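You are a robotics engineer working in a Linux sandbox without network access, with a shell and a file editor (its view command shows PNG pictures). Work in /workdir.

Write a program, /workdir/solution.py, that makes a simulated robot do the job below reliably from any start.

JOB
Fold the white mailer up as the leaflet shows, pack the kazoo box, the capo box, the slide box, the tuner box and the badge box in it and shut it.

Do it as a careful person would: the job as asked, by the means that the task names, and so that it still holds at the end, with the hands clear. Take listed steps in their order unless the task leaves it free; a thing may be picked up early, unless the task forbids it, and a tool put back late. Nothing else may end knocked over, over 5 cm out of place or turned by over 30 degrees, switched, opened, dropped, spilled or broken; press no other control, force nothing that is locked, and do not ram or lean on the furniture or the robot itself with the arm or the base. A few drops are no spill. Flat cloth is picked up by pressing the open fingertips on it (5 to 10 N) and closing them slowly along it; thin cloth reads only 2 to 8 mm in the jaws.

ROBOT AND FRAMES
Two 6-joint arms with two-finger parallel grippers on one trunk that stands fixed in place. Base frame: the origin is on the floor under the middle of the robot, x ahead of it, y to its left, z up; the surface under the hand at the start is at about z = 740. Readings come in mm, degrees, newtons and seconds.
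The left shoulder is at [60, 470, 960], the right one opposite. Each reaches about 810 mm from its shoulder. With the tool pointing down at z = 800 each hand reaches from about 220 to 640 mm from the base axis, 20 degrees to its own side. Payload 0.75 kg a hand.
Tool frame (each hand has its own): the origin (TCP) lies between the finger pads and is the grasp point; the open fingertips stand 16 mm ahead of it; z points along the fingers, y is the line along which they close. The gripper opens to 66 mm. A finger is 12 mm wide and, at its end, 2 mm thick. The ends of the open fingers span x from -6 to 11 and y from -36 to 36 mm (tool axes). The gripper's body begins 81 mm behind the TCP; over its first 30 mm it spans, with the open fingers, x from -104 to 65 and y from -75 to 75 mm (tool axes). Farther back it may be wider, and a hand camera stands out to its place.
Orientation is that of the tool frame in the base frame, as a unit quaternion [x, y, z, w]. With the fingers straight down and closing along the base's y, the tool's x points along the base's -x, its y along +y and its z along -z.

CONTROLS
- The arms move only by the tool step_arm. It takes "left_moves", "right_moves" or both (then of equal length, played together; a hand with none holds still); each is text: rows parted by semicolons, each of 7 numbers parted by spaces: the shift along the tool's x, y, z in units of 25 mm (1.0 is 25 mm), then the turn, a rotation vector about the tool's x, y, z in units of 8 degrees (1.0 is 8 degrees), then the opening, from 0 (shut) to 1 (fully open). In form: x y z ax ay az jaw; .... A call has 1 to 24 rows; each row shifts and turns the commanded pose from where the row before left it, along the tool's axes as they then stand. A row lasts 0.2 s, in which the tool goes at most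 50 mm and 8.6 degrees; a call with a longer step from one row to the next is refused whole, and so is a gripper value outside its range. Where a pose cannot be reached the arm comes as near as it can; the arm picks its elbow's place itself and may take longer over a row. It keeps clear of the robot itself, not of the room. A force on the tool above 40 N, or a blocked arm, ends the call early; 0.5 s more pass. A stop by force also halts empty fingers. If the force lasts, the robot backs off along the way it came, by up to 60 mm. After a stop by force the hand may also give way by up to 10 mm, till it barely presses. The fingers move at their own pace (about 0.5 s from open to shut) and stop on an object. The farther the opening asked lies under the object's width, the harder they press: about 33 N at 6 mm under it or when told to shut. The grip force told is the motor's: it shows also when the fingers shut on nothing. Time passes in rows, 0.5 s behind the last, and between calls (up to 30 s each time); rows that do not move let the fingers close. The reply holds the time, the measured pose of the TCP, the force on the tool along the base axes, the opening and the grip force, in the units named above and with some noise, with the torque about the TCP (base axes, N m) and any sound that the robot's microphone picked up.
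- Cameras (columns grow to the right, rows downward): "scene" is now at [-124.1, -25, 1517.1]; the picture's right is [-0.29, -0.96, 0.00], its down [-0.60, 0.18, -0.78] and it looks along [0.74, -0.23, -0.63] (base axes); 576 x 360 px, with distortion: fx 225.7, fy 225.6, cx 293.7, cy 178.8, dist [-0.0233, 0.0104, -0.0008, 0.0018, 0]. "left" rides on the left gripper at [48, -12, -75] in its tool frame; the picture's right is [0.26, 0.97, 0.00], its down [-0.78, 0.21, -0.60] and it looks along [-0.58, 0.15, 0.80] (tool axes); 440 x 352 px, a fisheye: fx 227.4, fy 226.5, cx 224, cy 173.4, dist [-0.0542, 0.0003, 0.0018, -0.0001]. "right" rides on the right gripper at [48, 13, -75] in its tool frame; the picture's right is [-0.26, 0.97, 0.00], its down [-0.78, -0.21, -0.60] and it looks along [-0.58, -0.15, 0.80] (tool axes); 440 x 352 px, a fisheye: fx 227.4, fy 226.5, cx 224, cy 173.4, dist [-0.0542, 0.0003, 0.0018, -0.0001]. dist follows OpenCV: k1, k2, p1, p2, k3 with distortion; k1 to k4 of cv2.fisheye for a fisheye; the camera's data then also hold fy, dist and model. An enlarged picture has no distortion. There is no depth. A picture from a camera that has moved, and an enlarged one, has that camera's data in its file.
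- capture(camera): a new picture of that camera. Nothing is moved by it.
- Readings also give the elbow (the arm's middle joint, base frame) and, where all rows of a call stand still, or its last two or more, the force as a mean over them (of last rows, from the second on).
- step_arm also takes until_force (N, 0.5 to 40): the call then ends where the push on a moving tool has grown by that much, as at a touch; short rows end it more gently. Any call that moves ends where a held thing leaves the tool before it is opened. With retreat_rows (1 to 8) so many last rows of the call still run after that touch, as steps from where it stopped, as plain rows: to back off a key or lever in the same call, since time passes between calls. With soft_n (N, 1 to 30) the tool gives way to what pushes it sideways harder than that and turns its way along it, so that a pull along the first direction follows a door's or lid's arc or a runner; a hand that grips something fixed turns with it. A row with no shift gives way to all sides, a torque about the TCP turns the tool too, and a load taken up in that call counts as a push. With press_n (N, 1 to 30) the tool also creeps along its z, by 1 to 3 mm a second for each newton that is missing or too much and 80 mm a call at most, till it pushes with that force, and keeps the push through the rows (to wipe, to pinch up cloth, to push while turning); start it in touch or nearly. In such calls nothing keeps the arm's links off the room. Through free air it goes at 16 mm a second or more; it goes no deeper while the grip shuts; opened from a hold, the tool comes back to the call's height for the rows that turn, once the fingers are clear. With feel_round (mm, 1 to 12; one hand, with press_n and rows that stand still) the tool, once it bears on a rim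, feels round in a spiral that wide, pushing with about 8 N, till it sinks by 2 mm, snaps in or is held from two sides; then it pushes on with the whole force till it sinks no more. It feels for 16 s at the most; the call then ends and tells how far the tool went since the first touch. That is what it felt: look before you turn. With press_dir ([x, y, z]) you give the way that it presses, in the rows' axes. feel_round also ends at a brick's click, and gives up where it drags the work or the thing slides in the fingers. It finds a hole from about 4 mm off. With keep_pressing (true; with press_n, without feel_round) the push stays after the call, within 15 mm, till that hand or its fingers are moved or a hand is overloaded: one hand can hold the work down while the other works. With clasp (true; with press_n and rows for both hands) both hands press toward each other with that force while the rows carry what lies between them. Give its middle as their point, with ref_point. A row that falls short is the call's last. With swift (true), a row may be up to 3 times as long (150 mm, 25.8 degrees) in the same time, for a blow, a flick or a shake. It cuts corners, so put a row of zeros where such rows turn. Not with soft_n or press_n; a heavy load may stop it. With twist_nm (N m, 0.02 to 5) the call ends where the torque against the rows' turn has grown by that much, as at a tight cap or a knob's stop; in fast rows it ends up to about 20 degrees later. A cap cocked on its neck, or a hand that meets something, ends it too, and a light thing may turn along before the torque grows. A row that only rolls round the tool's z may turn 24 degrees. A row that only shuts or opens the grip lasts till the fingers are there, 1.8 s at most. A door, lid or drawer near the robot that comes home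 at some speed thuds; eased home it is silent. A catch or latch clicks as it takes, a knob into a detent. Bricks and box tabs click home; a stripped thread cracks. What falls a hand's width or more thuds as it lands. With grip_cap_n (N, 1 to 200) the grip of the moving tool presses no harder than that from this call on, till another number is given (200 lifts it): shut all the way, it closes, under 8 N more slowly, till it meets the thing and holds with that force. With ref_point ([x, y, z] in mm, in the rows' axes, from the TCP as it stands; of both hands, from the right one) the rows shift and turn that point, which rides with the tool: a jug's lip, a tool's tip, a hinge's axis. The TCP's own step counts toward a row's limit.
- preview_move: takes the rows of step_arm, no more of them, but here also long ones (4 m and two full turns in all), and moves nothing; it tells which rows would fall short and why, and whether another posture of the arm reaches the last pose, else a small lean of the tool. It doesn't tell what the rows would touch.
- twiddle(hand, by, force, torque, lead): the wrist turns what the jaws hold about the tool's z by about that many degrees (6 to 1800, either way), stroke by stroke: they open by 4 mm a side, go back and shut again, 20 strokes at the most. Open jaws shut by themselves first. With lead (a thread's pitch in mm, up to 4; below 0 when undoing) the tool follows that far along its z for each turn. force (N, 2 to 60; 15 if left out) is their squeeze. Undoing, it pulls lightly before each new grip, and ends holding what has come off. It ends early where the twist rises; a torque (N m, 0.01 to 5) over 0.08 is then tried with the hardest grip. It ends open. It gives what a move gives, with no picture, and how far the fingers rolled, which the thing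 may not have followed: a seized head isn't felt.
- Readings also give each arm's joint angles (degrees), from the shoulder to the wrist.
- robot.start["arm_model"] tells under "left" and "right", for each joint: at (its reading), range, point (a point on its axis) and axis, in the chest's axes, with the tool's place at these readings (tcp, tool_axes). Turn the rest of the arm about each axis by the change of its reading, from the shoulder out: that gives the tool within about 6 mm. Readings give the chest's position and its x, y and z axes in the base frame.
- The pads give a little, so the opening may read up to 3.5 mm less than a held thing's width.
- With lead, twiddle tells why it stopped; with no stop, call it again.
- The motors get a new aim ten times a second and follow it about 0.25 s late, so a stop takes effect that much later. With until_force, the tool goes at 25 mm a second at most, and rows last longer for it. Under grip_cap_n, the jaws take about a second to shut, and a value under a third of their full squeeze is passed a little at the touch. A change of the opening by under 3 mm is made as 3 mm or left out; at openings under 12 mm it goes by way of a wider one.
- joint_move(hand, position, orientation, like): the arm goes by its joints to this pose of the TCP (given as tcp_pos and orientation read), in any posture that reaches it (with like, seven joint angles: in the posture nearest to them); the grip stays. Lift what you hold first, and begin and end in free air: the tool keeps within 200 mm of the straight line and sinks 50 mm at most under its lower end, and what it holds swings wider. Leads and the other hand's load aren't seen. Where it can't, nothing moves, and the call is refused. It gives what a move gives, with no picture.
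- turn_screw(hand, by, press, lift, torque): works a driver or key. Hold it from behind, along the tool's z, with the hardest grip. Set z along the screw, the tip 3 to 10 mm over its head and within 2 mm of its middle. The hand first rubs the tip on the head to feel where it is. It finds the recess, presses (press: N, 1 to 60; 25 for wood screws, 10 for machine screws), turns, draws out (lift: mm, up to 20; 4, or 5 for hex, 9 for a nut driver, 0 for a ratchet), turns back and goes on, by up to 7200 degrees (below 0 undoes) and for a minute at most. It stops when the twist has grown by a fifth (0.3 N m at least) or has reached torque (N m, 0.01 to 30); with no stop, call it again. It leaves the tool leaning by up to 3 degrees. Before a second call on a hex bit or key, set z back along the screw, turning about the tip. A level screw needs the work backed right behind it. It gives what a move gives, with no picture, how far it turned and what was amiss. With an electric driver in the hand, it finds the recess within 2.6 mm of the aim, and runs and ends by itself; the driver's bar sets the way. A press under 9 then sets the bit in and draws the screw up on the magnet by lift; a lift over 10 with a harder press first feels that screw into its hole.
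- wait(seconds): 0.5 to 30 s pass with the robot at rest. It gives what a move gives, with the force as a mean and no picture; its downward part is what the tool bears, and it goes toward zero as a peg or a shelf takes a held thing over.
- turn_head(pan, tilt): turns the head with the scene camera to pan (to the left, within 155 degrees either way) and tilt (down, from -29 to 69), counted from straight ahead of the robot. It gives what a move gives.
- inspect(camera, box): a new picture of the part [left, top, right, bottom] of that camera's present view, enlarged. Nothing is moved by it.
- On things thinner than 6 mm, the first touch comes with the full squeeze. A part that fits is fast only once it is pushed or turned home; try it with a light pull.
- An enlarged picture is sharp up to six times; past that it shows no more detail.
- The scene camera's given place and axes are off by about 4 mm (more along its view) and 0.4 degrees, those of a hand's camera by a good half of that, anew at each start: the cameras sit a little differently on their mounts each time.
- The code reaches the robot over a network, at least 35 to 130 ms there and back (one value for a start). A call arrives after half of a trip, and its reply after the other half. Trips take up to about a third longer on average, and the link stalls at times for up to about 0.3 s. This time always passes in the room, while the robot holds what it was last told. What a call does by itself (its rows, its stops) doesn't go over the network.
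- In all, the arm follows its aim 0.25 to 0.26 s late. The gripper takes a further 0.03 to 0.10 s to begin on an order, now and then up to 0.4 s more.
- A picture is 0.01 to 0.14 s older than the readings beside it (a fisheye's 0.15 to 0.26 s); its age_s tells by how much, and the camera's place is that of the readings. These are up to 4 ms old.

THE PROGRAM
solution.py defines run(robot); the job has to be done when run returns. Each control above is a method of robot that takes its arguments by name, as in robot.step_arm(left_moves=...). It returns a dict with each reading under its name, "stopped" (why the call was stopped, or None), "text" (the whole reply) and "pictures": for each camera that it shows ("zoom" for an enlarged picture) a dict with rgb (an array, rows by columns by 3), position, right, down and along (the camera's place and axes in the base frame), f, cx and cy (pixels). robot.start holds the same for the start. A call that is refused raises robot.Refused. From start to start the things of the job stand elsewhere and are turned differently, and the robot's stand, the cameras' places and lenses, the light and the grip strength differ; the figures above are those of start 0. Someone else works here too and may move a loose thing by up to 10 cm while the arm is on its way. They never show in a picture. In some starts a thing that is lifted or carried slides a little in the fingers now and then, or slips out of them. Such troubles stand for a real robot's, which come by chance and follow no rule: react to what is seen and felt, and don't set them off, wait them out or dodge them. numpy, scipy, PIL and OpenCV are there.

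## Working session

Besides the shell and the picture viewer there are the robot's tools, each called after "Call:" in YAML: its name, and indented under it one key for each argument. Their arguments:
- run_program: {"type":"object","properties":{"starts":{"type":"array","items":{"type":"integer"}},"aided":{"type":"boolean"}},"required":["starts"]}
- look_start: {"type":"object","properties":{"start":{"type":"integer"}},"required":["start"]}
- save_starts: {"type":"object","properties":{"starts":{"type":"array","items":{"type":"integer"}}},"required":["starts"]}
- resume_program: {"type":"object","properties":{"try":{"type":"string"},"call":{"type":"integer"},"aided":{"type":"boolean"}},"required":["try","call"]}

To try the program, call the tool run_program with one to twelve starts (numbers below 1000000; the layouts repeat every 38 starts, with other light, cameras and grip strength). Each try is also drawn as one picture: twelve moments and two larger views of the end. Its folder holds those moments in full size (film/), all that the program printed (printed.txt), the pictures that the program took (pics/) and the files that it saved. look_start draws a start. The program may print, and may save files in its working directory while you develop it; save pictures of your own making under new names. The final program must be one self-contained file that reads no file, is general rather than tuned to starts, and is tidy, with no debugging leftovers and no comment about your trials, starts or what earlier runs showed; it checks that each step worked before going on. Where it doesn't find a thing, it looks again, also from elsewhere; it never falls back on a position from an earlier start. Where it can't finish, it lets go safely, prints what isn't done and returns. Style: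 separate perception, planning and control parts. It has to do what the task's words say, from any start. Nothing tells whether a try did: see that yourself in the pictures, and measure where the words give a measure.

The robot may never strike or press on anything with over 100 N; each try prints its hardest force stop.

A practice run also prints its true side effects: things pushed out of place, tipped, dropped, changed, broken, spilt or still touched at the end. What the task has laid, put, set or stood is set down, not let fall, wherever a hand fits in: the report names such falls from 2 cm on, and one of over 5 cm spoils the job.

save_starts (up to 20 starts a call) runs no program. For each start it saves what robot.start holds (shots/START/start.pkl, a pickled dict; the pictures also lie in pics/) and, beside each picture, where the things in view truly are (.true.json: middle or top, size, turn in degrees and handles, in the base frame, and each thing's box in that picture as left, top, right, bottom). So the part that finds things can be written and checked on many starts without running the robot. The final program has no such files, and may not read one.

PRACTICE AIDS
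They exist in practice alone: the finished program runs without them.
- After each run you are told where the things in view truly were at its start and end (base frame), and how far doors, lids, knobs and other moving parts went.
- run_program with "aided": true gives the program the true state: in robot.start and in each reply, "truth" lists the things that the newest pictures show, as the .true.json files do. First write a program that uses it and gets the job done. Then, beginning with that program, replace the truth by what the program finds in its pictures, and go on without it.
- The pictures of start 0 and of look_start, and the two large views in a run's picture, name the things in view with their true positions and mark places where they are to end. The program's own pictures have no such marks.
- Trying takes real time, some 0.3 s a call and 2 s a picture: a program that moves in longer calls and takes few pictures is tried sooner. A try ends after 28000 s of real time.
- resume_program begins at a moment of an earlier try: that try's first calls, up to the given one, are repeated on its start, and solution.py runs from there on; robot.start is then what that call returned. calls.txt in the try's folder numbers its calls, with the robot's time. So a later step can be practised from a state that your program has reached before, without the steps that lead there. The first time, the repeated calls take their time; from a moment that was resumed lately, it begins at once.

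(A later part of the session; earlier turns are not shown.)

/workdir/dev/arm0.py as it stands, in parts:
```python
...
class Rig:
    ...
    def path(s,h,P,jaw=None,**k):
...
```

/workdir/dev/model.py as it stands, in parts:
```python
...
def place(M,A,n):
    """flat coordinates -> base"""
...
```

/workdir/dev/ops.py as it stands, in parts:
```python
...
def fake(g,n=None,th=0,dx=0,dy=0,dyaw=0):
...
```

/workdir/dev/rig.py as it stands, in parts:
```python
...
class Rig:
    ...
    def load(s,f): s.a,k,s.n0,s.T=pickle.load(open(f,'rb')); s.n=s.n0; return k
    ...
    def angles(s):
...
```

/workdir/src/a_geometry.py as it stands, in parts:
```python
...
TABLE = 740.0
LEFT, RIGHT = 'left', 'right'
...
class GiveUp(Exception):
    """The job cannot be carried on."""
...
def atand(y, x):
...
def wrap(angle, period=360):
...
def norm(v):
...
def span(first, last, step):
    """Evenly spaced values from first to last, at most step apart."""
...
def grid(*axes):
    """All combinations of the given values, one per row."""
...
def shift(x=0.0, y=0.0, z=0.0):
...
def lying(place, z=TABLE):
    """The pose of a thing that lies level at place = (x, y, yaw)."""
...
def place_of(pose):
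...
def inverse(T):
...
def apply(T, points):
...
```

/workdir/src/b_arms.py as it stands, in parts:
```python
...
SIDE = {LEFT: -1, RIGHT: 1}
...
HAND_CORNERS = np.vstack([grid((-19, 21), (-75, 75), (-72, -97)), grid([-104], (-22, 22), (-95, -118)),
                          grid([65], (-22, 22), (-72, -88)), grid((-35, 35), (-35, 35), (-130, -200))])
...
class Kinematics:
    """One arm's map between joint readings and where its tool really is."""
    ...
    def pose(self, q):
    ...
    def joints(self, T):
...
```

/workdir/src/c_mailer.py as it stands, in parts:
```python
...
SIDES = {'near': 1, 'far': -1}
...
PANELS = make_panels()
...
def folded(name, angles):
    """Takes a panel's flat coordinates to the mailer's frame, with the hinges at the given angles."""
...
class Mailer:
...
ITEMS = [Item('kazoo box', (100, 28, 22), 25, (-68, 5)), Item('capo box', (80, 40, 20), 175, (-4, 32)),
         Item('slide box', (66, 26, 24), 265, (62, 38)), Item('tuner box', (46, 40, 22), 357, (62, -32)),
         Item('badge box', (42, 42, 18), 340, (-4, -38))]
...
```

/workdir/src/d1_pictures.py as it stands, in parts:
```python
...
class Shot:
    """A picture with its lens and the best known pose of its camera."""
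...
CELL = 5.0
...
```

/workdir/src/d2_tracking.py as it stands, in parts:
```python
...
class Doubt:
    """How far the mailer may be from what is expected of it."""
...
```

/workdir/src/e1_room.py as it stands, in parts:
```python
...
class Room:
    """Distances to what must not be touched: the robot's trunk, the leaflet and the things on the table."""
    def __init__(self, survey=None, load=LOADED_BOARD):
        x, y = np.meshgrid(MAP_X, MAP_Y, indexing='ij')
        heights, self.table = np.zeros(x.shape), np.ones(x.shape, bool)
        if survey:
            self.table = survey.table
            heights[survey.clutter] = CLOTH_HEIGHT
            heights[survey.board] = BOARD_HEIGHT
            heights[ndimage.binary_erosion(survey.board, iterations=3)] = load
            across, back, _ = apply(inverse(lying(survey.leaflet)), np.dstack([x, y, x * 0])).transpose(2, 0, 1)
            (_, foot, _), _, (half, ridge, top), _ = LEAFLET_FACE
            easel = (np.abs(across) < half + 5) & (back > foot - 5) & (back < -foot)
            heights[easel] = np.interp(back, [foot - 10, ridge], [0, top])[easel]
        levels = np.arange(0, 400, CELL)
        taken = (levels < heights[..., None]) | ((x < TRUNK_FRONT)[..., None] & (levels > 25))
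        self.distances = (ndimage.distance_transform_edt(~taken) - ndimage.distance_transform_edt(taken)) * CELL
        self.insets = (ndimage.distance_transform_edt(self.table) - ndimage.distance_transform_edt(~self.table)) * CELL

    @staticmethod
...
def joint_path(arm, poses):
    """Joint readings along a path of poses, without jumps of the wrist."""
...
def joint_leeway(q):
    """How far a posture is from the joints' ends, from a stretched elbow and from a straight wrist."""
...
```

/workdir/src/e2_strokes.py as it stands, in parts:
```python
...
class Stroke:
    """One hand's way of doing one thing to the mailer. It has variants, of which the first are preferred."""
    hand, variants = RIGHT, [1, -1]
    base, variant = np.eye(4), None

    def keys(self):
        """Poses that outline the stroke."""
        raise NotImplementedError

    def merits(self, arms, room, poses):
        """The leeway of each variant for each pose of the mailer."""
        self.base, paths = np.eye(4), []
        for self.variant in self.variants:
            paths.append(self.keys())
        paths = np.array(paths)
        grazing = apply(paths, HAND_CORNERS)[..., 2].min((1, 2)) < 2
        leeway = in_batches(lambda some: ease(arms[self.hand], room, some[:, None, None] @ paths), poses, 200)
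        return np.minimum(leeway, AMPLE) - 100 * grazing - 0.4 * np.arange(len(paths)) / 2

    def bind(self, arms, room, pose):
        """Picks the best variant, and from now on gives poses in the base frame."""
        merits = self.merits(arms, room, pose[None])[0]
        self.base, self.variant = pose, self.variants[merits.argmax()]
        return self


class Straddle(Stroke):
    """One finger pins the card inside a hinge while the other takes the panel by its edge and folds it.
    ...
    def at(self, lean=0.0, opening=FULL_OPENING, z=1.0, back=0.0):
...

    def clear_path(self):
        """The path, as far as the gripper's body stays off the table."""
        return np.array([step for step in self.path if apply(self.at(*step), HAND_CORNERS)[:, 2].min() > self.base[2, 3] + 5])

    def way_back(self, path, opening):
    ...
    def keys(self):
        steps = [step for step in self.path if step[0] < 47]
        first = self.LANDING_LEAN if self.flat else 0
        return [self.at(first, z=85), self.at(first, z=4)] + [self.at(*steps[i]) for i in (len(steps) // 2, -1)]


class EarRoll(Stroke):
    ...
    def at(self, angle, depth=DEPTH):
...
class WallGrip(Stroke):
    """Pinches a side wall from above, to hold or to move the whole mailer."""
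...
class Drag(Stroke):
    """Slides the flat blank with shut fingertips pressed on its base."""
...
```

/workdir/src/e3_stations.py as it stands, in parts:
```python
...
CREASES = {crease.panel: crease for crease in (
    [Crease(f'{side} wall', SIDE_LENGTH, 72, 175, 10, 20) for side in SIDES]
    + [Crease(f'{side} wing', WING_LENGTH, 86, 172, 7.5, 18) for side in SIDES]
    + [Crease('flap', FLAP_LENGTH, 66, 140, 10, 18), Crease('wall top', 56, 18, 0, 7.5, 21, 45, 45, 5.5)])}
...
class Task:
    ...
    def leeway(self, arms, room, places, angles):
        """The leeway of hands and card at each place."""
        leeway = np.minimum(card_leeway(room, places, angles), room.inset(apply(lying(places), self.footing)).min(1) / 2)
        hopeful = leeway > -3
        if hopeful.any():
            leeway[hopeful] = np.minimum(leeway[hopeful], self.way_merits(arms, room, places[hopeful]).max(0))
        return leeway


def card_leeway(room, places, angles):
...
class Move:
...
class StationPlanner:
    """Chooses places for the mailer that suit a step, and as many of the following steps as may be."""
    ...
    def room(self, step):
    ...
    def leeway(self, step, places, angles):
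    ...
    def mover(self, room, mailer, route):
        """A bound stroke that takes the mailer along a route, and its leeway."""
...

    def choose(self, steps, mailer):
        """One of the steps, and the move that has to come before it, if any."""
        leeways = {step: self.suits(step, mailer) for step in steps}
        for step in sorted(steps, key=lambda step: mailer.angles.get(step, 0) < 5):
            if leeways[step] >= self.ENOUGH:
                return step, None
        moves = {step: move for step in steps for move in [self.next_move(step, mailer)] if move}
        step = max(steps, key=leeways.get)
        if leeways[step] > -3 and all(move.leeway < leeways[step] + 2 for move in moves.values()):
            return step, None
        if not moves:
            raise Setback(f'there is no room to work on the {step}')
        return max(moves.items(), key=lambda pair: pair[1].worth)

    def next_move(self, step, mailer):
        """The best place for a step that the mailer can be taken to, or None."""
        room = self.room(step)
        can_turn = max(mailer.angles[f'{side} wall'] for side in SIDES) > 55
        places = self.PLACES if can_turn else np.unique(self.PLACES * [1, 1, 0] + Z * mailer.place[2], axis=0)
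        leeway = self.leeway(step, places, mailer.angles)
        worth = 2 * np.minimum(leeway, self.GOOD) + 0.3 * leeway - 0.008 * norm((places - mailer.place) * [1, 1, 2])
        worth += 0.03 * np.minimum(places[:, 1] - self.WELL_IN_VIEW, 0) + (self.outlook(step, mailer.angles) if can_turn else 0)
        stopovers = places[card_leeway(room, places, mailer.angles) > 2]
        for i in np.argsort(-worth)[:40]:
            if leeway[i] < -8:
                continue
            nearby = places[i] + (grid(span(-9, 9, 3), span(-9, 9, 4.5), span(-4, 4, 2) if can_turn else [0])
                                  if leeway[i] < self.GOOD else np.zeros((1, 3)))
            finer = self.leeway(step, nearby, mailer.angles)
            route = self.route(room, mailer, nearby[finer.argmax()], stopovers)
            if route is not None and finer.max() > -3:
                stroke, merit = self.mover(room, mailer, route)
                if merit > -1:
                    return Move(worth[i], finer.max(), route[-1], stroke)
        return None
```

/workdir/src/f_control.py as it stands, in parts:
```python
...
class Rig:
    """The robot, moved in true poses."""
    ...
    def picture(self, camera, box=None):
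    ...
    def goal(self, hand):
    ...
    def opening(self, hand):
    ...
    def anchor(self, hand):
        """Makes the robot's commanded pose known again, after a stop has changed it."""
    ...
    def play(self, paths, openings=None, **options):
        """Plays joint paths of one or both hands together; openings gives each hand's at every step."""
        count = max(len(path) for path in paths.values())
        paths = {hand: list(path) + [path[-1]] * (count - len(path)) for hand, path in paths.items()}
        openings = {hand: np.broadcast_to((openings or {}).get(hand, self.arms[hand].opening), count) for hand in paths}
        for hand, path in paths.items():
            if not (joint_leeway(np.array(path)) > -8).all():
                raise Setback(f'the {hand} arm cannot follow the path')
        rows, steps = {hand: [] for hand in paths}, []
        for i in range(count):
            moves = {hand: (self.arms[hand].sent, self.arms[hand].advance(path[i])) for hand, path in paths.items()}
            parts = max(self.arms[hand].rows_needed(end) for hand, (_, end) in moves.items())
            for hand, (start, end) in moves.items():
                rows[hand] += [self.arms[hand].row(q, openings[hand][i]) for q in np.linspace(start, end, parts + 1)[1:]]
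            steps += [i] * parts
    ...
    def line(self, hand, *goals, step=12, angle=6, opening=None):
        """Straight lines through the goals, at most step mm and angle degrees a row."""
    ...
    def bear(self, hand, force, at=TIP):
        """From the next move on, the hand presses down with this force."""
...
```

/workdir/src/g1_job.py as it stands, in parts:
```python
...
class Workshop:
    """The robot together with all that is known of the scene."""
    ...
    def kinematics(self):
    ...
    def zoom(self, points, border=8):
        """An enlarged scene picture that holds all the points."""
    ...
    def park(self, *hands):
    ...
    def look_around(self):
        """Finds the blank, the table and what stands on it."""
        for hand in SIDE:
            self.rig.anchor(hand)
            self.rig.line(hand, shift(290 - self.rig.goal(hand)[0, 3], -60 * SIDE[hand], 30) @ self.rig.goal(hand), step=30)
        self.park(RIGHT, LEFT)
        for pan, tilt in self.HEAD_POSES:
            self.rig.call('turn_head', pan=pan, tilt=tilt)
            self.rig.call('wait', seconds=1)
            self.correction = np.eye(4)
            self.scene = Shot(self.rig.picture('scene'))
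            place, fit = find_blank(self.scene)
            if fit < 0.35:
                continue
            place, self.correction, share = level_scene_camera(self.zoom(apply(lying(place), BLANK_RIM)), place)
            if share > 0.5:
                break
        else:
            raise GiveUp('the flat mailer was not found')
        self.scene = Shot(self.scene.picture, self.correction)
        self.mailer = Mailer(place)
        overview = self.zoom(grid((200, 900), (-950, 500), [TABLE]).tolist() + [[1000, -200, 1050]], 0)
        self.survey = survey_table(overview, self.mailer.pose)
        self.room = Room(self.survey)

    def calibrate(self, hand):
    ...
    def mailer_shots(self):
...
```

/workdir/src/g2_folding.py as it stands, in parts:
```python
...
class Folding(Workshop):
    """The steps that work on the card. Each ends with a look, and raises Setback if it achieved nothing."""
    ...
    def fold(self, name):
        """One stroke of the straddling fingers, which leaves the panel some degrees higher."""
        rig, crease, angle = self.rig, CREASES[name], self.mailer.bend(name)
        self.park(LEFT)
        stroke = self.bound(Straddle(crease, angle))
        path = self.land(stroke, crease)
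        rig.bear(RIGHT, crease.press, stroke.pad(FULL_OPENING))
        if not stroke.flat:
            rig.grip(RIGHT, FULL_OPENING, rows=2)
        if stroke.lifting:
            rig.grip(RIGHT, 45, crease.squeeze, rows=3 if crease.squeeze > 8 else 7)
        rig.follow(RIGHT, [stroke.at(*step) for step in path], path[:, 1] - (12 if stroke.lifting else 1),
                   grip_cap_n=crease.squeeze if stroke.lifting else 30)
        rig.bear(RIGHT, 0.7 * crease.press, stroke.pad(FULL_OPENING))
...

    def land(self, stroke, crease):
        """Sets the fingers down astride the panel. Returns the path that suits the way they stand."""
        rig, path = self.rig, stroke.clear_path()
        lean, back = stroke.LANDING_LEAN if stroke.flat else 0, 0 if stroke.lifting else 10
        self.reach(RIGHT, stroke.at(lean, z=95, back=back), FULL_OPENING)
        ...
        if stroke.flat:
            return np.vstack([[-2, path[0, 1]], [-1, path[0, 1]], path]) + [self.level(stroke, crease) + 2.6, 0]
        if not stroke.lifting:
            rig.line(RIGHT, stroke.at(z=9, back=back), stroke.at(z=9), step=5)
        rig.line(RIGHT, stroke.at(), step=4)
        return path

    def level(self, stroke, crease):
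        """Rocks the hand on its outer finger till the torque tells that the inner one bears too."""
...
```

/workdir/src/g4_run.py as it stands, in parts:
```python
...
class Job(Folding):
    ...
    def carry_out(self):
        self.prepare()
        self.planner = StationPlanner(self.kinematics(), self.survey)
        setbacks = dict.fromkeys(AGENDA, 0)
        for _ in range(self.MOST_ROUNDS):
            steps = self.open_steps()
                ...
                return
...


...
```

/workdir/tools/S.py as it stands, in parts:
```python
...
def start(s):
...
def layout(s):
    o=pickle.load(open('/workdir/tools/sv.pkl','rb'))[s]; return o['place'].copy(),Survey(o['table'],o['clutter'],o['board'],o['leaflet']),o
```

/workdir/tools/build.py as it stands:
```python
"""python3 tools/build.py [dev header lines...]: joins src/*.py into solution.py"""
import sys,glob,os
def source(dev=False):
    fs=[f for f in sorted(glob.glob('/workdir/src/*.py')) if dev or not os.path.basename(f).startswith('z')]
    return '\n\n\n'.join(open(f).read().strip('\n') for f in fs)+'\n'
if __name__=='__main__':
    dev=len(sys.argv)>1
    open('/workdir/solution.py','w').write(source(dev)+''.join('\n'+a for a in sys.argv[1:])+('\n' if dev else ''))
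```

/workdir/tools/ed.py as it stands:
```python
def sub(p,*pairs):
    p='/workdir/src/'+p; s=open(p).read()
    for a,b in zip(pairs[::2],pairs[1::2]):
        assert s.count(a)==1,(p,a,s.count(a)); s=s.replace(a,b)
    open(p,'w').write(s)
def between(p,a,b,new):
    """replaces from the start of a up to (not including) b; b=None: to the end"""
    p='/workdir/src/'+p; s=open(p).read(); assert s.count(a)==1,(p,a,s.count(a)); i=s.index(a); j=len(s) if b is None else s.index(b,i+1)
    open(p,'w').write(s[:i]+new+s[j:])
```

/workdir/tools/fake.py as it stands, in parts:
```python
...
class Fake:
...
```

```bash
cd /workdir; cat > src/z_dev.py <<'E'
import pickle, os, time, copy, traceback
np.set_printoptions(suppress=True, linewidth=200, precision=1)
DEV = {'n': 0, 'truth': {}, 'when': {}, 'log': [], 'offset': None, 'verbose': 1, 'use_truth': True, 'stop': None}
_call = Rig.call
def _counted(self, name, **k):
    DEV['n'] += 1
    r = _call(self, name, **k)
    for p in (r.get('pictures') or {}).values(): p['call'] = DEV['n']
    for t in r.get('truth') or []:
        DEV['truth'][t['name']] = t; DEV['when'][t['name']] = DEV['n']
    if r.get('stopped') and 'left the tool' not in r['stopped'] or 'out of reach' in r.get('text', ''):
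        say('STOP call', DEV['n'], (r.get('stopped') or [l for l in r['text'].split('\n') if 'out of reach' in l][0])[:110])
    if r.get('heard'): note('heard', DEV['n'], r['heard'])
    return r
Rig.call = _counted
def note(*a):
    with open('notes.txt', 'a') as f: print(*a, file=f)
def say(*a):
    print(*a); note(*a)

def picklable():
    import sys, types
    m = types.ModuleType('<run_path>'); m.__dict__.update(globals()); sys.modules['<run_path>'] = m

def truth_name(n):
    n = n.replace('near', 'right').replace('far', 'left')
    return 'white mailer ' + {'right wall': 'right side', 'left wall': 'left side', 'flap': 'lid flap'}.get(n, n.replace('wing', 'lid wing'))
HINGES = [n for n in PANELS if n != 'base']
CEN = {n: np.r_[(np.min(PANELS[n].outline, 0) + np.max(PANELS[n].outline, 0)) / 2, 1.5] for n in HINGES}
def true_mailer(w, since):
    T = DEV['truth']; fresh = lambda n: DEV['when'].get(n, -1) > since
    for n in HINGES:
        if not fresh(truth_name(n)) and (n in w.doubt.former or truth_name(n) not in T):
            w.zoom([apply(w.mailer.pose @ folded(n, w.mailer.angles), CEN[n])], 0)
    A = {n: T.get(truth_name(n), {}).get('now', 0.) for n in HINGES}; m = T['white mailer']; place = np.array([*m['centre'][:2], m['yaw'] % 360])
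    ns = [n for n in HINGES if fresh(truth_name(n)) and n not in ('inner wall',)]
    if len(ns) > 2 and not m['tilt']:
        P = np.array([apply(folded(n, A), CEN[n])[:2] for n in ns] + [[0, 0]]); Q = np.array([T[truth_name(n)]['centre'][:2] for n in ns] + [place[:2]])
        p, q = P - P.mean(0), Q - Q.mean(0); y = atand((p[:, 0] * q[:, 1] - p[:, 1] * q[:, 0]).sum(), (p * q).sum())
        place[2] += np.clip(wrap(y - place[2]), -.5, .5)
    return Mailer(place, A), m['tilt'], [n for n in HINGES if not fresh(truth_name(n))]
SHORT = {n: ''.join(k[0] for k in n.split()) + ('g' if 'wing' in n else '') for n in HINGES}; SHORT['front wall'] = 'FW'; SHORT['flap'] = 'fl'
def brief(m, old=None):
    return '(%.0f,%.0f,%.1f) ' % tuple(m.place) + ' '.join('%s=%.0f' % (SHORT[n], a) for n, a in m.angles.items() if abs(a - (old.angles[n] if old else 0)) > 1.5)
_look = getattr(Workshop, 'look', None); _shots = Workshop.mailer_shots
def _logged_shots(w, *a, **k):
    s = _shots(w, *a, **k); DEV['shots'] = s; return s
Workshop.mailer_shots = _logged_shots
def dev_look(w):
    since = DEV['n']; e = dict(expected=copy.deepcopy(w.mailer), doubt=copy.deepcopy(w.doubt), corr=w.correction, arms={h: (a.kinematics, w.rig.joints(h), w.rig.opening(h)) for h, a in w.rig.arms.items()})
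    doubt = w.doubt
    if _look and not DEV['use_truth'] == 'only': _look(w); e['seen'] = copy.deepcopy(w.mailer)
    else: w.mailer_shots()
    e['calls'] = [s.picture['call'] for s in DEV['shots']]; old = DEV.get('last'); msg = ''
    if DEV['truth']:
        w.doubt = doubt; m, tilt, stale = true_mailer(w, since); w.doubt = Doubt()
        if DEV['offset'] is None: DEV['offset'] = lying(DEV['first']) @ inverse(lying(m.place)) if norm((DEV['first'] - m.place)[:2]) < 15 else np.eye(4)
        m.place = place_of(DEV['offset'] @ m.pose); e.update(truth=m, tilt=tilt, stale=stale, items={i.name: DEV['truth'].get(i.name) for i in ITEMS})
        if 'seen' in e:
            d = {SHORT[n]: round(w.mailer.angles[n] - m.angles[n]) for n in HINGES if abs(w.mailer.angles[n] - m.angles[n]) > 4 and n not in stale}
            msg = 'ERR %s %s' % (w.mailer.place - m.place, d)
        if DEV['use_truth']: w.mailer = copy.deepcopy(m)
        msg += ' tilt %d' % tilt if tilt else ''
    note('  look', e['calls'][0], brief(e.get('truth', w.mailer), old), msg); DEV['last'] = copy.deepcopy(e.get('truth', w.mailer))
    with open('looks.pkl', 'ab') as f: pickle.dump(e, f)
Workshop.look = dev_look
_around = Workshop.look_around
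def dev_around(w):
    _around(w); DEV['first'] = w.mailer.place.copy()
Workshop.look_around = dev_around

def logged(cls, name):
    f = getattr(cls, name)
    def g(w, *a, **k):
        n = DEV['n']; r = f(w, *a, **k); return r
    def h(w, *a, **k):
        note(name, *[x for x in a if isinstance(x, str)], *[x.place for x in a if isinstance(x, Move)], '@%d' % DEV['n'], 't=%.0f' % w.rig.reply['t']); return f(w, *a, **k)
    setattr(cls, name, h)
for _n in ('move_mailer', 'fold', 'fold_ear', 'roll_front_wall', 'tuck_in', 'latch', 'raise_back_wall', 'lift_lid', 'close_lid', 'tuck_flap', 'let_go'): logged(Job, _n)
_level = Folding.level
def dev_level(w, *a):
    r = _level(w, *a); note('  level', r); return r
Folding.level = dev_level
_cal = Workshop.calibrate
def dev_cal(w, h):
    c = _cal(w, h); note('calibrated', h, w.rig.arms[h].kinematics.offsets, '@%d' % DEV['n']); return c
Workshop.calibrate = dev_cal

_take = Job.take_step
def dev_take(w, steps):
    state = {k: v for k, v in w.__dict__.items() if k not in ('rig', 'room', 'planner', 'survey', 'scene')}
    if not os.path.exists('fixed.pkl'): pickle.dump((w.survey, w.scene), open('fixed.pkl', 'wb'))
    with open('ck.pkl', 'ab') as f: pickle.dump((DEV['n'], state, w.rig.arms, w.rig.clicks, {k: DEV.get(k) for k in ('truth', 'when', 'offset', 'first')}), f)
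    if DEV['stop'] and steps[0] == DEV['stop']: raise GiveUp('dev stop')
    try: _take(w, steps)
    except Setback as e: note('SETBACK', e); raise
Job.take_step = dev_take
def unpickle_all(path):
    out = []
    with open(path, 'rb') as f:
        while f.peek(1): out.append(pickle.load(f))
    return out
def resumed(folder, call):
    def prepare(w):
        n, state, arms, clicks, dev = [c for c in unpickle_all(f'/workdir/runs/{folder}/ck.pkl') if c[0] == call][-1]
        w.__dict__.update(state); w.rig.arms = arms; w.rig.clicks = clicks; DEV.update(dev); DEV['n'] = n
        w.survey, w.scene = pickle.load(open(f'/workdir/runs/{folder}/fixed.pkl', 'rb'))
    Job.prepare = prepare
_run = run
def run(robot):
    picklable(); t = time.process_time()
    try: _run(robot)
    except Exception: say(traceback.format_exc()[-900:])
    note('end', DEV['n'], 'cpu %.0f' % (time.process_time() - t))
E
python3 - <<'E'
import sys; sys.path.insert(0,'/workdir/tools')
from ed import *
sub('e1_room.py',"self.distances = (ndimage.distance_transform_edt(~taken) - ndimage.distance_transform_edt(taken)) * CELL\n        self.insets = (ndimage.distance_transform_edt(self.table) - ndimage.distance_transform_edt(~self.table)) * CELL\n",
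"self.distances, self.insets = self.depths(~taken), self.depths(self.table)\n\n    @staticmethod\n    def depths(mask):\n        return ((ndimage.distance_transform_edt(mask) - ndimage.distance_transform_edt(~mask)) * CELL).astype(np.float32)\n")
sub('g1_job.py',"        self.room = Room(self.survey)\n","        self.planner = StationPlanner(self.kinematics(), self.survey)\n        self.room = self.planner.full_room\n") if 0 else None
E
cd tools; cat > dry2.py <<'E'
"""runs the job on the kinematic fake: every expectation comes true"""
from S import *
import S, fake
os.makedirs('/tmp/dry',exist_ok=True); os.chdir('/tmp/dry')
def prepare(w):
    p,w.survey,o=layout(s); w.room=Room(w.survey); w.mailer=Mailer(p); w.scene=Shot(w.rig.robot.start['pictures']['scene']); DEV['boxes']=o['boxes']
    for h in SIDE: w.rig.anchor(h); w.rig.line(h, shift(290 - w.rig.goal(h)[0, 3], -60 * SIDE[h], 30) @ w.rig.goal(h), step=30)
    w.park(RIGHT,LEFT)
def look(w):
    if w.mailer.angles['wall top']==80: w.rig.clicks=2
    w.doubt=Doubt()
Job.prepare=prepare; Workshop.look=look; Rig.settle=lambda *a:None; Job.take_step=S._take
for s in map(int,sys.argv[1:]):
    if os.path.exists('notes.txt'): os.remove('notes.txt')
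    r=fake.Fake(s); t=time.time(); DEV['n']=0; print(s,end=' '); run(r); print('   rows',r.rows,'calls',DEV['n'],'%.0fs'%(time.time()-t),flush=True)
E
python3 dry2.py 24; cat /tmp/dry/notes.txt | tr '\n' ';' | cut -c1-1500
```

```text
24 The mailer is folded, packed and shut.
   rows 4317 calls 532 16s
move_mailer [ 365. -210.  195.] @6 t=0;fold far wall @13 t=0;  level 1.5;fold far wall @40 t=0;fold far wall @49 t=0;fold far wall @58 t=0;fold far wall @67 t=0;move_mailer [ 425. -300.  190.] @76 t=0;fold near wall @83 t=0;  level 1.5;fold near wall @109 t=0;fold near wall @119 t=0;fold near wall @128 t=0;fold near wall @137 t=0;fold_ear far front ear @146 t=0;fold_ear far back ear @155 t=0;fold_ear near front ear @165 t=0;fold_ear near back ear @174 t=0;fold wall top @183 t=0;  level 1.5;fold wall top @209 t=0;roll_front_wall @218 t=0;tuck_in @233 t=0;latch @248 t=0;fold far wing @258 t=0;  level 1.5;fold far wing @284 t=0;fold far wing @293 t=0;fold far wing @302 t=0;fold far wing @311 t=0;fold far wing @320 t=0;fold far wing @329 t=0;fold near wing @338 t=0;  level 1.5;fold near wing @364 t=0;fold near wing @373 t=0;fold near wing @382 t=0;fold near wing @391 t=0;fold near wing @400 t=0;fold near wing @409 t=0;fold flap @418 t=0;  level 1.5;fold flap @444 t=0;fold flap @453 t=0;fold flap @462 t=0;fold flap @471 t=0;raise_back_wall @480 t=0;lift_lid @495 t=0;close_lid @511 t=0;tuck_flap @521 t=0;let_go @532 t=0;end 532 cpu 16;
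```

```bash
cd /workdir/tools; export OMP_NUM_THREADS=1 OPENBLAS_NUM_THREADS=1; sed -i "s#os.makedirs('/tmp/dry',exist_ok=True); os.chdir('/tmp/dry')#D='/tmp/dry'+sys.argv[1]; os.makedirs(D,exist_ok=True); os.chdir(D)#" dry2.py; (python3 dry2.py $(seq 0 2 37) > o1.txt 2>&1 & python3 dry2.py $(seq 1 2 37) > o2.txt 2>&1; wait); cat o1.txt o2.txt | grep -v "^   rows" | grep -v "^[0-9]* The mailer is" | cut -c1-200| head -70; grep -h -c "^[0-9]* The mailer is" o1.txt o2.txt
```

```text
0 ].kinematics.joints(np.array(poses))},
    ~~~~~~~~~^^^^^^^^^^^^^^^^^^^^^^^^^^^^^^^^^^^^^^^^^^^^^^^^^^^^^^^^^^^^
              None if opening is None else {hand: opening}, **options)
              ^^^^^^^^^^^^^^^^^^^^^^^^^^^^^^^^^^^^^^^^^^^^^^^^^^^^^^^^
  File "/workdir/src/f_control.py", line 106, in play
    reply = self.call('step_arm', **moves, **options)
  File "/workdir/src/z_dev.py", line 7, in _counted
    r = _call(self, name, **k)
  File "/workdir/src/f_control.py", line 51, in call
    reply = getattr(self.robot, name)(**arguments)
  File "/workdir/tools/fake.py", line 19, in step_arm
    q=joint_angles(h,s.P[h]); assert (q>JOINT_LOW).all() and (q<JOINT_HIGH).all(),('command beyond limits',h,q)
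                                     ^^^^^^^^^^^^^^^^^^^^^^^^^^^^^^^^^^^^^^^^^^^^
AssertionError: ('command beyond limits', 'right', array([  8.2,  36.4, 107.8,  84.7,  19.4, 179.5]))

6 near wall: there is no room to work on the near wall
near wall: there is no room to work on the near wall
near wall: there is no room to work on the near wall
near wall: there is no room to work on the near wall
near wall: there is no room to work on the near wall
near wall: there is no room to work on the near wall
near wall: there is no room to work on the near wall
Stopping: near wall keeps failing. Not done: near wall, far front ear, far back ear, near front ear, near back ear, wall top, front wall, latch, far wing, near wing, flap, back wall, lid.
30 front wall: there is no room to work on the front wall
front wall: there is no room to work on the front wall
front wall: there is no room to work on the front wall
front wall: there is no room to work on the front wall
front wall: there is no room to work on the front wall
front wall: there is no room to work on the front wall
front wall: there is no room to work on the front wall
Stopping: front wall keeps failing. Not done: front wall, latch, far wing, near wing, flap, back wall, lid.
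32 ].kinematics.joints(np.array(poses))},
    ~~~~~~~~~^^^^^^^^^^^^^^^^^^^^^^^^^^^^^^^^^^^^^^^^^^^^^^^^^^^^^^^^^^^^
              None if opening is None else {hand: opening}, **options)
              ^^^^^^^^^^^^^^^^^^^^^^^^^^^^^^^^^^^^^^^^^^^^^^^^^^^^^^^^
  File "/workdir/src/f_control.py", line 106, in play
    reply = self.call('step_arm', **moves, **options)
  File "/workdir/src/z_dev.py", line 7, in _counted
    r = _call(self, name, **k)
  File "/workdir/src/f_control.py", line 51, in call
    reply = getattr(self.robot, name)(**arguments)
  File "/workdir/tools/fake.py", line 19, in step_arm
    q=joint_angles(h,s.P[h]); assert (q>JOINT_LOW).all() and (q<JOINT_HIGH).all(),('command beyond limits',h,q)
                                     ^^^^^^^^^^^^^^^^^^^^^^^^^^^^^^^^^^^^^^^^^^^^
AssertionError: ('command beyond limits', 'right', array([ 24.7,  39.7,  99.1, -62.5,  19.3, 176. ]))

15
19
```

```bash
cd /workdir/tools; python3 - <<'E'
from ed import *
sub('e2_strokes.py',"        self.base, self.variant = pose, self.variants[merits.argmax()]\n","        self.base, self.variant, self.arm = pose, self.variants[merits.argmax()], arms[self.hand]\n",
"    base, variant = np.eye(4), None\n","    base, variant, arm = np.eye(4), None, None\n",
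'''        """The path, as far as the gripper's body stays off the table."""
        return np.array([step for step in self.path if apply(self.at(*step), HAND_CORNERS)[:, 2].min() > self.base[2, 3] + 5])
''','''        """The path, as far as the arm can follow it and the gripper's body stays off the table."""
        poses = np.array([self.at(*step) for step in self.path])
        clear = (apply(poses, HAND_CORNERS)[..., 2].min(1) > TABLE + 5) & (joint_leeway(joint_path(self.arm, poses)) > -1)
        clear[:4] = True
        return np.array(self.path)[np.logical_and.accumulate(clear)]
''',"for i in (len(steps) // 2, -1)]","for i in (len(steps) // 3, 2 * len(steps) // 3, -1)]")
between('e3_stations.py',"        for i in np.argsort(-worth)[:40]:",None,'''        makeshift, least = None, -5
        for i in np.argsort(-worth)[:40]:
            nearby = places[i] + (grid(span(-9, 9, 3), span(-9, 9, 4.5), span(-4, 4, 2) if can_turn else [0])
                                  if -8 < leeway[i] < self.GOOD else np.zeros((1, 3)))
            finer = self.leeway(step, nearby, mailer.angles)
            route = self.route(room, mailer, nearby[finer.argmax()], stopovers) if finer.max() > -4 else None
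            if route is None:
                continue
            stroke, merit = self.mover(room, mailer, route)
            if merit > 0:
                return Move(worth[i], finer.max(), route[-1], stroke)
            if min(merit, finer.max()) > least:
                makeshift, least = Move(worth[i] + merit, finer.max(), route[-1], stroke), min(merit, finer.max())
            half = route[:len(route) // 2 + 1]
            if least < -1 and norm(half[-1] - half[0]) > 25:
                stroke, merit = self.mover(room, mailer, half)
                if merit > 0:
                    makeshift, least = Move(worth[i] - 2, finer.max(), half[-1], stroke), -1
        return makeshift
''')
sub('f_control.py',"if not (joint_leeway(np.array(path)) > -8).all():","if not (joint_leeway(np.array(path)) > -8).all() or np.abs(np.diff([self.arms[hand].goal, *path], axis=0)).max() > 90:")
E
for s in 0 32 6 30; do python3 dry2.py $s | tail -3 | cut -c1-200;  grep -v "level" /tmp/dry$s/notes.txt | grep -A1 -e move -e Trace | grep -v '^--' | cut -d@ -f1 | tr '\n' ';' | cut -c1-900; echo; done
```

```text
near wall: the right arm cannot follow the path
Stopping: near wall keeps failing. Not done: near wall, far wall, far front ear, far back ear, near front ear, near back ear, wall top, front wall, latch, far wing, near wing, flap, back wall, lid.
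   rows 689 calls 188 5s
move_mailer [ 455. -360.  195.] ;fold far wall ;

AssertionError: ('command beyond limits', 'right', array([ 24.7,  39.7,  99.1, -62.5,  19.3, 176. ]))

   rows 666 calls 101 5s
move_mailer [ 470. -285.  175.] ;fold near wall ;    reply = self.call('step_arm', **moves, **options);  File "/workdir/src/z_dev.py", line 7, in _counted;

6 Stopping: too many attempts. Not done: near wall, far front ear, far back ear, near front ear, near back ear, wall top, front wall, latch, far wing, near wing, flap, back wall, lid.
   rows 5755 calls 1154 130s
move_mailer [ 311. -384.  150.] ;move_mailer [ 311. -384.  150.] ;move_mailer [ 311. -384.  150.] ;move_mailer [ 311. -384.  150.] ;move_mailer [ 311. -384.  150.] ;move_mailer [ 311. -384.  150.] ;move_mailer [ 311. -384.  150.] ;move_mailer [ 311. -384.  150.] ;move_mailer [ 311. -384.  150.] ;move_mailer [ 311. -384.  150.] ;move_mailer [ 311. -384.  150.] ;move_mailer [ 311. -384.  150.] ;move_mailer [ 311. -384.  150.] ;move_mailer [ 311. -384.  150.] ;move_mailer [ 311. -384.  150.] ;move_mailer [ 311. -384.  150.] ;move_mailer [ 311. -384.  150.] ;move_mailer [ 311. -384.  150.] ;move_mailer [ 311. -384.  150.] ;move_mailer [ 311. -384.  150.] ;move_mailer [ 311. -384.  150.] ;move_mailer [ 311. -384.  150.] ;move_mailer [ 311. -384.  150.] ;move_mailer [ 311. -384.  150.] ;move_mailer [ 311. -384.  150.] ;move_mailer [ 311. -384.  150.] ;move_mailer [ 311. -384.  150.] ;move_mail

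30 Stopping: too many attempts. Not done: front wall, latch, far wing, near wing, flap, back wall, lid.
   rows 6497 calls 1213 46s
move_mailer [ 395. -120.  154.] ;fold near wall ;move_mailer [ 365. -240.  160.] ;fold_ear far front ear ;move_mailer [ 365. -420.  202.] ;fold_ear near back ear ;move_mailer [ 326. -414.  204.] ;move_mailer [ 326. -414.  204.] ;move_mailer [ 326. -414.  204.] ;move_mailer [ 326. -414.  204.] ;move_mailer [ 326. -414.  204.] ;move_mailer [ 326. -414.  204.] ;move_mailer [ 326. -414.  204.] ;move_mailer [ 326. -414.  204.] ;move_mailer [ 326. -414.  204.] ;move_mailer [ 326. -414.  204.] ;move_mailer [ 326. -414.  204.] ;move_mailer [ 326. -414.  204.] ;move_mailer [ 326. -414.  204.] ;move_mailer [ 326. -414.  204.] ;move_mailer [ 326. -414.  204.] ;move_mailer [ 326. -414.  204.] ;move_mailer [ 326. -414.  204.] ;move_mailer [ 326. -414.  204.] ;move_mailer [ 326. -414.  204.] ;move_mailer [ 326. -414.  204.] ;move_mailer [ 326. -414.  204.] ;move_mailer [ 326. -414.  204.] ;move_mailer
```

```bash
cd /workdir/tools; python3 - <<'E'
from ed import *
between('e3_stations.py',"    @staticmethod\n    def route(","    def choose(",'''    @staticmethod
    def routes(room, mailer, goal, stopovers):
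        """The freest ways to the goal, straight or by one of the stopovers, each with what it lacks of room."""
        detours = norm((stopovers - mailer.place) * [1, 1, 3]) + norm((stopovers - goal) * [1, 1, 3])
        middles = np.vstack([(mailer.place + goal) / 2, stopovers[np.argsort(detours)[:360:3]]])
        ways = np.concatenate([np.linspace(mailer.place, middles, 6, axis=1), np.linspace(middles, goal, 6, axis=1)[:, 1:]], 1)
        leeway = card_leeway(room, ways.reshape(-1, 3), mailer.angles).reshape(len(ways), -1)
        lack = np.minimum(leeway.min(1) - min(leeway[0, 0] - 1.5, leeway[0, -1] - 1, 1), 0)
        return [(ways[i], lack[i]) for i in np.argsort(-lack, kind='stable')[:12]]

    def mover(self, room, mailer, route):
        """A bound stroke that takes the mailer along a route, and its leeway."""
        moves = inverse(mailer.pose) @ lying(route)
        strokes = [WallGrip(side, y, min(mailer.angles[f'{side} wall'] + 10, 89), moves)
                   for y in (15, -15, 45, -45) for side in SIDES if mailer.angles[f'{side} wall'] > 55] or [Drag(moves)]
        merits = [stroke.merits(self.arms, room, mailer.pose[None]).max() - 0.3 * i for i, stroke in enumerate(strokes)]
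        return strokes[np.argmax(merits)].bind(self.arms, room, mailer.pose), max(merits)

''')
between('e3_stations.py',"        makeshift, least = None, -5",None,'''        makeshift, least = None, -6
        for i in np.argsort(-worth)[:15]:
            nearby = places[i] + (grid(span(-9, 9, 3), span(-9, 9, 4.5), span(-4, 4, 2) if can_turn else [0])
                                  if -8 < leeway[i] < self.GOOD else np.zeros((1, 3)))
            finer = self.leeway(step, nearby, mailer.angles)
            for route, lack in self.routes(room, mailer, nearby[finer.argmax()], stopovers) if finer.max() > least else []:
                stroke, merit = self.mover(room, mailer, route)
                tightest = min(merit, lack, finer.max())
                if tightest > least:
                    makeshift, least = Move(worth[i] + 2 * tightest, finer.max(), route[-1], stroke), tightest
                if tightest == 0:
                    return makeshift
        return makeshift
''')
E
sed -i 's/^for s in map/_nm=StationPlanner.next_move\ndef nm(self,step,m):\n    r=_nm(self,step,m); note("move?",step,r and (round(r.worth,1),round(r.leeway,1),type(r.stroke).__name__,getattr(r.stroke,"name",""),r.stroke.variant,r.stroke.merits(self.arms,self.room(step),m.pose[None]).max().round(1),r.stroke.bind(self.arms,self.room(step),m.pose) and "")); return r\nStationPlanner.next_move=nm\nfor s in map/' dry2.py
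for s in 6 30; do python3 dry2.py $s | tail -3 | cut -c1-200;  grep -v "level" /tmp/dry$s/notes.txt | grep -e move -e Trace | grep -v '^--' | cut -d@ -f1 | sed 's/np.float..//g' | head -24; echo; done
python3 - <<'E'
from S import *
for s,pl,n in ((0,(455,-360,195),'far wall'),(32,(470,-285,175),'near wall')):
    p,sv,o=layout(s); room=Room(sv); arms={h:Kinematics(h) for h in SIDE}
    for a in (0,13,28,45,65):
        k=Straddle(CREASES[n],a).bind(arms,room,lying(pl)); q=joint_path(arms[RIGHT],np.array([k.at(*x) for x in k.clear_path()])); print(s,a,k.variant,len(q),len(k.path),q[0],q[-1])
E
```

```text
6 Stopping: too many attempts. Not done: front wall, latch, far wing, near wing, flap, back wall, lid.
   rows 6601 calls 1215 162s
move? near wall ((-0.0), (2.3), 'WallGrip', 'far wall', (1, 0), (0.7), '')
move_mailer [ 398. -384.  190.] 
move? far front ear ((14.6), (6.2), 'WallGrip', 'near wall', (1, 30), (8.6), '')
move? near front ear ((0.4), (2.0), 'WallGrip', 'near wall', (1, -15), (1.4), '')
move_mailer [ 365. -375.  196.] 
move? near front ear ((0.2), (2.0), 'WallGrip', 'far wall', (1, 0), (10.8), '')
move_mailer [ 386. -504.  174.] 
move? front wall ((-14.7), (-3.8), 'WallGrip', 'far wall', (1, 15), (11.6), '')
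move_mailer [ 386. -384.  180.] 
move? front wall ((-13.7), (-3.8), 'WallGrip', 'far wall', (1, 15), (11.6), '')
move_mailer [ 386. -384.  180.] 
move? front wall ((-13.7), (-3.8), 'WallGrip', 'far wall', (1, 15), (11.6), '')
move_mailer [ 386. -384.  180.] 
move? front wall ((-13.7), (-3.8), 'WallGrip', 'far wall', (1, 15), (11.6), '')
move_mailer [ 386. -384.  180.] 
move? front wall ((-13.7), (-3.8), 'WallGrip', 'far wall', (1, 15), (11.6), '')
move_mailer [ 386. -384.  180.] 
move? front wall ((-13.7), (-3.8), 'WallGrip', 'far wall', (1, 15), (11.6), '')
move_mailer [ 386. -384.  180.] 
move? front wall ((-13.7), (-3.8), 'WallGrip', 'far wall', (1, 15), (11.6), '')
move_mailer [ 386. -384.  180.] 
move? front wall ((-13.7), (-3.8), 'WallGrip', 'far wall', (1, 15), (11.6), '')
move_mailer [ 386. -384.  180.] 
move? front wall ((-13.7), (-3.8), 'WallGrip', 'far wall', (1, 15), (11.6), '')

30 Stopping: too many attempts. Not done: front wall, latch, far wing, near wing, flap, back wall, lid.
   rows 6494 calls 1213 166s
move? near wall ((15.7), (10.6), 'WallGrip', 'far wall', (1, 0), (12.0), '')
move_mailer [ 395. -120.  154.] 
move? far front ear ((15.7), (9.1), 'WallGrip', 'far wall', (1, 0), (12.0), '')
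move? near front ear ((15.4), (11.8), 'WallGrip', 'far wall', (1, 0), (12.0), '')
move? near back ear ((11.9), (8.8), 'WallGrip', 'far wall', (1, 0), (12.0), '')
move_mailer [ 365. -240.  160.] 
move? near back ear ((12.8), (8.8), 'WallGrip', 'far wall', (1, 0), (12.0), '')
move_mailer [ 365. -420.  202.] 
move? front wall ((-13.2), (-3.8), 'WallGrip', 'far wall', (1, 0), (12.0), '')
move_mailer [ 326. -414.  204.] 
move? front wall ((-13.0), (-3.8), 'WallGrip', 'far wall', (1, 0), (12.0), '')
move_mailer [ 326. -414.  204.] 
move? front wall ((-13.0), (-3.8), 'WallGrip', 'far wall', (1, 0), (12.0), '')
move_mailer [ 326. -414.  204.] 
move? front wall ((-13.0), (-3.8), 'WallGrip', 'far wall', (1, 0), (12.0), '')
move_mailer [ 326. -414.  204.] 
move? front wall ((-13.0), (-3.8), 'WallGrip', 'far wall', (1, 0), (12.0), '')
move_mailer [ 326. -414.  204.] 
move? front wall ((-13.0), (-3.8), 'WallGrip', 'far wall', (1, 0), (12.0), '')
move_mailer [ 326. -414.  204.] 
move? front wall ((-13.0), (-3.8), 'WallGrip', 'far wall', (1, 0), (12.0), '')
move_mailer [ 326. -414.  204.] 
move? front wall ((-13.0), (-3.8), 'WallGrip', 'far wall', (1, 0), (12.0), '')
move_mailer [ 326. -414.  204.] 

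0 0 (1, -16) 23 23 [  10.    53.1   65.    17.7   64.5 -103.1] [   8.5   37.   103.2   67.    21.2 -161.2]
0 13 (1, 16) 35 35 [ 21.4  53.2  65.  -17.6  64.7 -75.6] [  24.5   37.6  115.5 -131.    31.5   52. ]
0 28 (1, 24) 35 35 [ 24.5  54.2  65.2 -25.8  67.1 -69. ] [  28.7   39.8  113.4 -115.6   38.7   41.9]
0 45 (1, 16) 38 38 [ 21.6  50.2  71.2 -18.1  61.7 -74.3] [  24.9   36.8  119.2 -128.3   29.8   49.8]
0 65 (1, 16) 35 35 [ 21.8  47.6  76.6 -18.6  59.1 -73.2] [  25.3   35.8  122.5 -130.8   31.5   53.1]
32 0 (1, 0) 23 23 [ 34.5  24.4 122.6   0.   33.  129.5] [ 24.3  39.2  96.8  16.1  74.1 110.7]
32 13 (1, 0) 35 35 [ 34.4  24.5 122.4   0.   33.2 129.4] [ 21.   51.9  79.9  20.   95.9 109.2]
32 28 (1, 0) 35 35 [ 33.9  24.9 121.5   0.   33.6 128.9] [ 20.7  53.1  77.9  19.8  96.7 109.2]
32 45 (1, 0) 38 38 [ 32.8  25.8 119.5   0.   34.6 127.8] [ 20.2  54.6  74.7  17.9  93.8 109.3]
32 65 (1, 8) 35 35 [ 28.2  25.9 119.9  13.3  30.4 111.9] [ 17.1  55.3  73.5  23.4  92.6 107.6]
```

```bash
cd /workdir/tools; python3 - <<'E'
from ed import *
sub('e3_stations.py','''        hopeful = leeway > -3
''','''        hopeful = leeway > -5
        leeway[~hopeful] = -50
''')
sub('e2_strokes.py','''    def clear_path(self):''','''    def start_at(self, lean):
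        """Makes the path begin at the lean at which both fingers were felt to bear."""
        self.path = [(a + lean + 2.6, opening) for a, opening in [(-2, self.path[0][1]), (-1, self.path[0][1]), *self.path]]

    def clear_path(self):''')
sub('g2_folding.py',"        path = self.land(stroke, crease)\n","        self.land(stroke, crease)\n        path = stroke.clear_path()\n",
'''        """Sets the fingers down astride the panel. Returns the path that suits the way they stand."""
        rig, path = self.rig, stroke.clear_path()
''','''        """Sets the fingers down astride the panel."""
        rig = self.rig
''','''            return np.vstack([[-2, path[0, 1]], [-1, path[0, 1]], path]) + [self.level(stroke, crease) + 2.6, 0]
''','''            return stroke.start_at(self.level(stroke, crease))
''','''        rig.line(RIGHT, stroke.at(), step=4)
        return path
''','''        rig.line(RIGHT, stroke.at(), step=4)
''')
E
sed -i 's/Job.prepare=prepare;/Job.MOST_ROUNDS=70; Folding.level=lambda *a:-2.3; Job.prepare=prepare;/' dry2.py
for s in 0 32 6 30; do python3 dry2.py $s | tail -2 | cut -c1-200;  grep -v "level" /tmp/dry$s/notes.txt | grep -e 'move_' -e Trace -e SETB| cut -d@ -f1 | sed 's/np.float..//g' | head -14 | tr '\n' ' '; echo; done; grep -B12 -m1 SETB /tmp/dry0/notes.txt
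```

```text
0 The mailer is folded, packed and shut.
   rows 4420 calls 436 12s
move_mailer [ 455. -360.  195.]  move_mailer [ 500. -375.  214.]  move_mailer [ 455. -270.  190.]  move_mailer [ 470. -180.  190.]  
32 The mailer is folded, packed and shut.
   rows 4276 calls 427 13s
move_mailer [ 470. -285.  175.]  move_mailer [ 410. -300.  190.]  move_mailer [ 425. -195.  184.]  
6 Stopping: too many attempts. Not done: front wall, latch, far wing, near wing, flap, back wall, lid.
   rows 3471 calls 527 66s
move_mailer [ 398. -384.  190.]  move_mailer [ 365. -375.  196.]  move_mailer [ 386. -504.  174.]  move_mailer [ 383. -285.  190.]  move_mailer [ 383. -285.  190.]  move_mailer [ 383. -285.  190.]  move_mailer [ 383. -285.  190.]  move_mailer [ 383. -285.  190.]  move_mailer [ 383. -285.  190.]  move_mailer [ 383. -285.  190.]  move_mailer [ 383. -285.  190.]  move_mailer [ 383. -285.  190.]  move_mailer [ 383. -285.  190.]  move_mailer [ 383. -285.  190.]  
30 The mailer is folded, packed and shut.
   rows 4349 calls 446 14s
move_mailer [ 395. -120.  154.]  move_mailer [ 365. -240.  160.]  move_mailer [ 365. -420.  202.]  move_mailer [ 419. -294.  174.]  move_mailer [ 365. -360.  190.]  move_mailer [ 380. -225.  178.]  
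```

```bash
cd /workdir; sed -i 's/if leeways\[step\] > -3 and all/if leeways[step] > -6 and all/' src/e3_stations.py; (cd tools; python3 dry2.py 6 | tail -2| cut -c1-200); python3 tools/build.py "pass"
```

```text
   rows 1931 calls 190 16s
```

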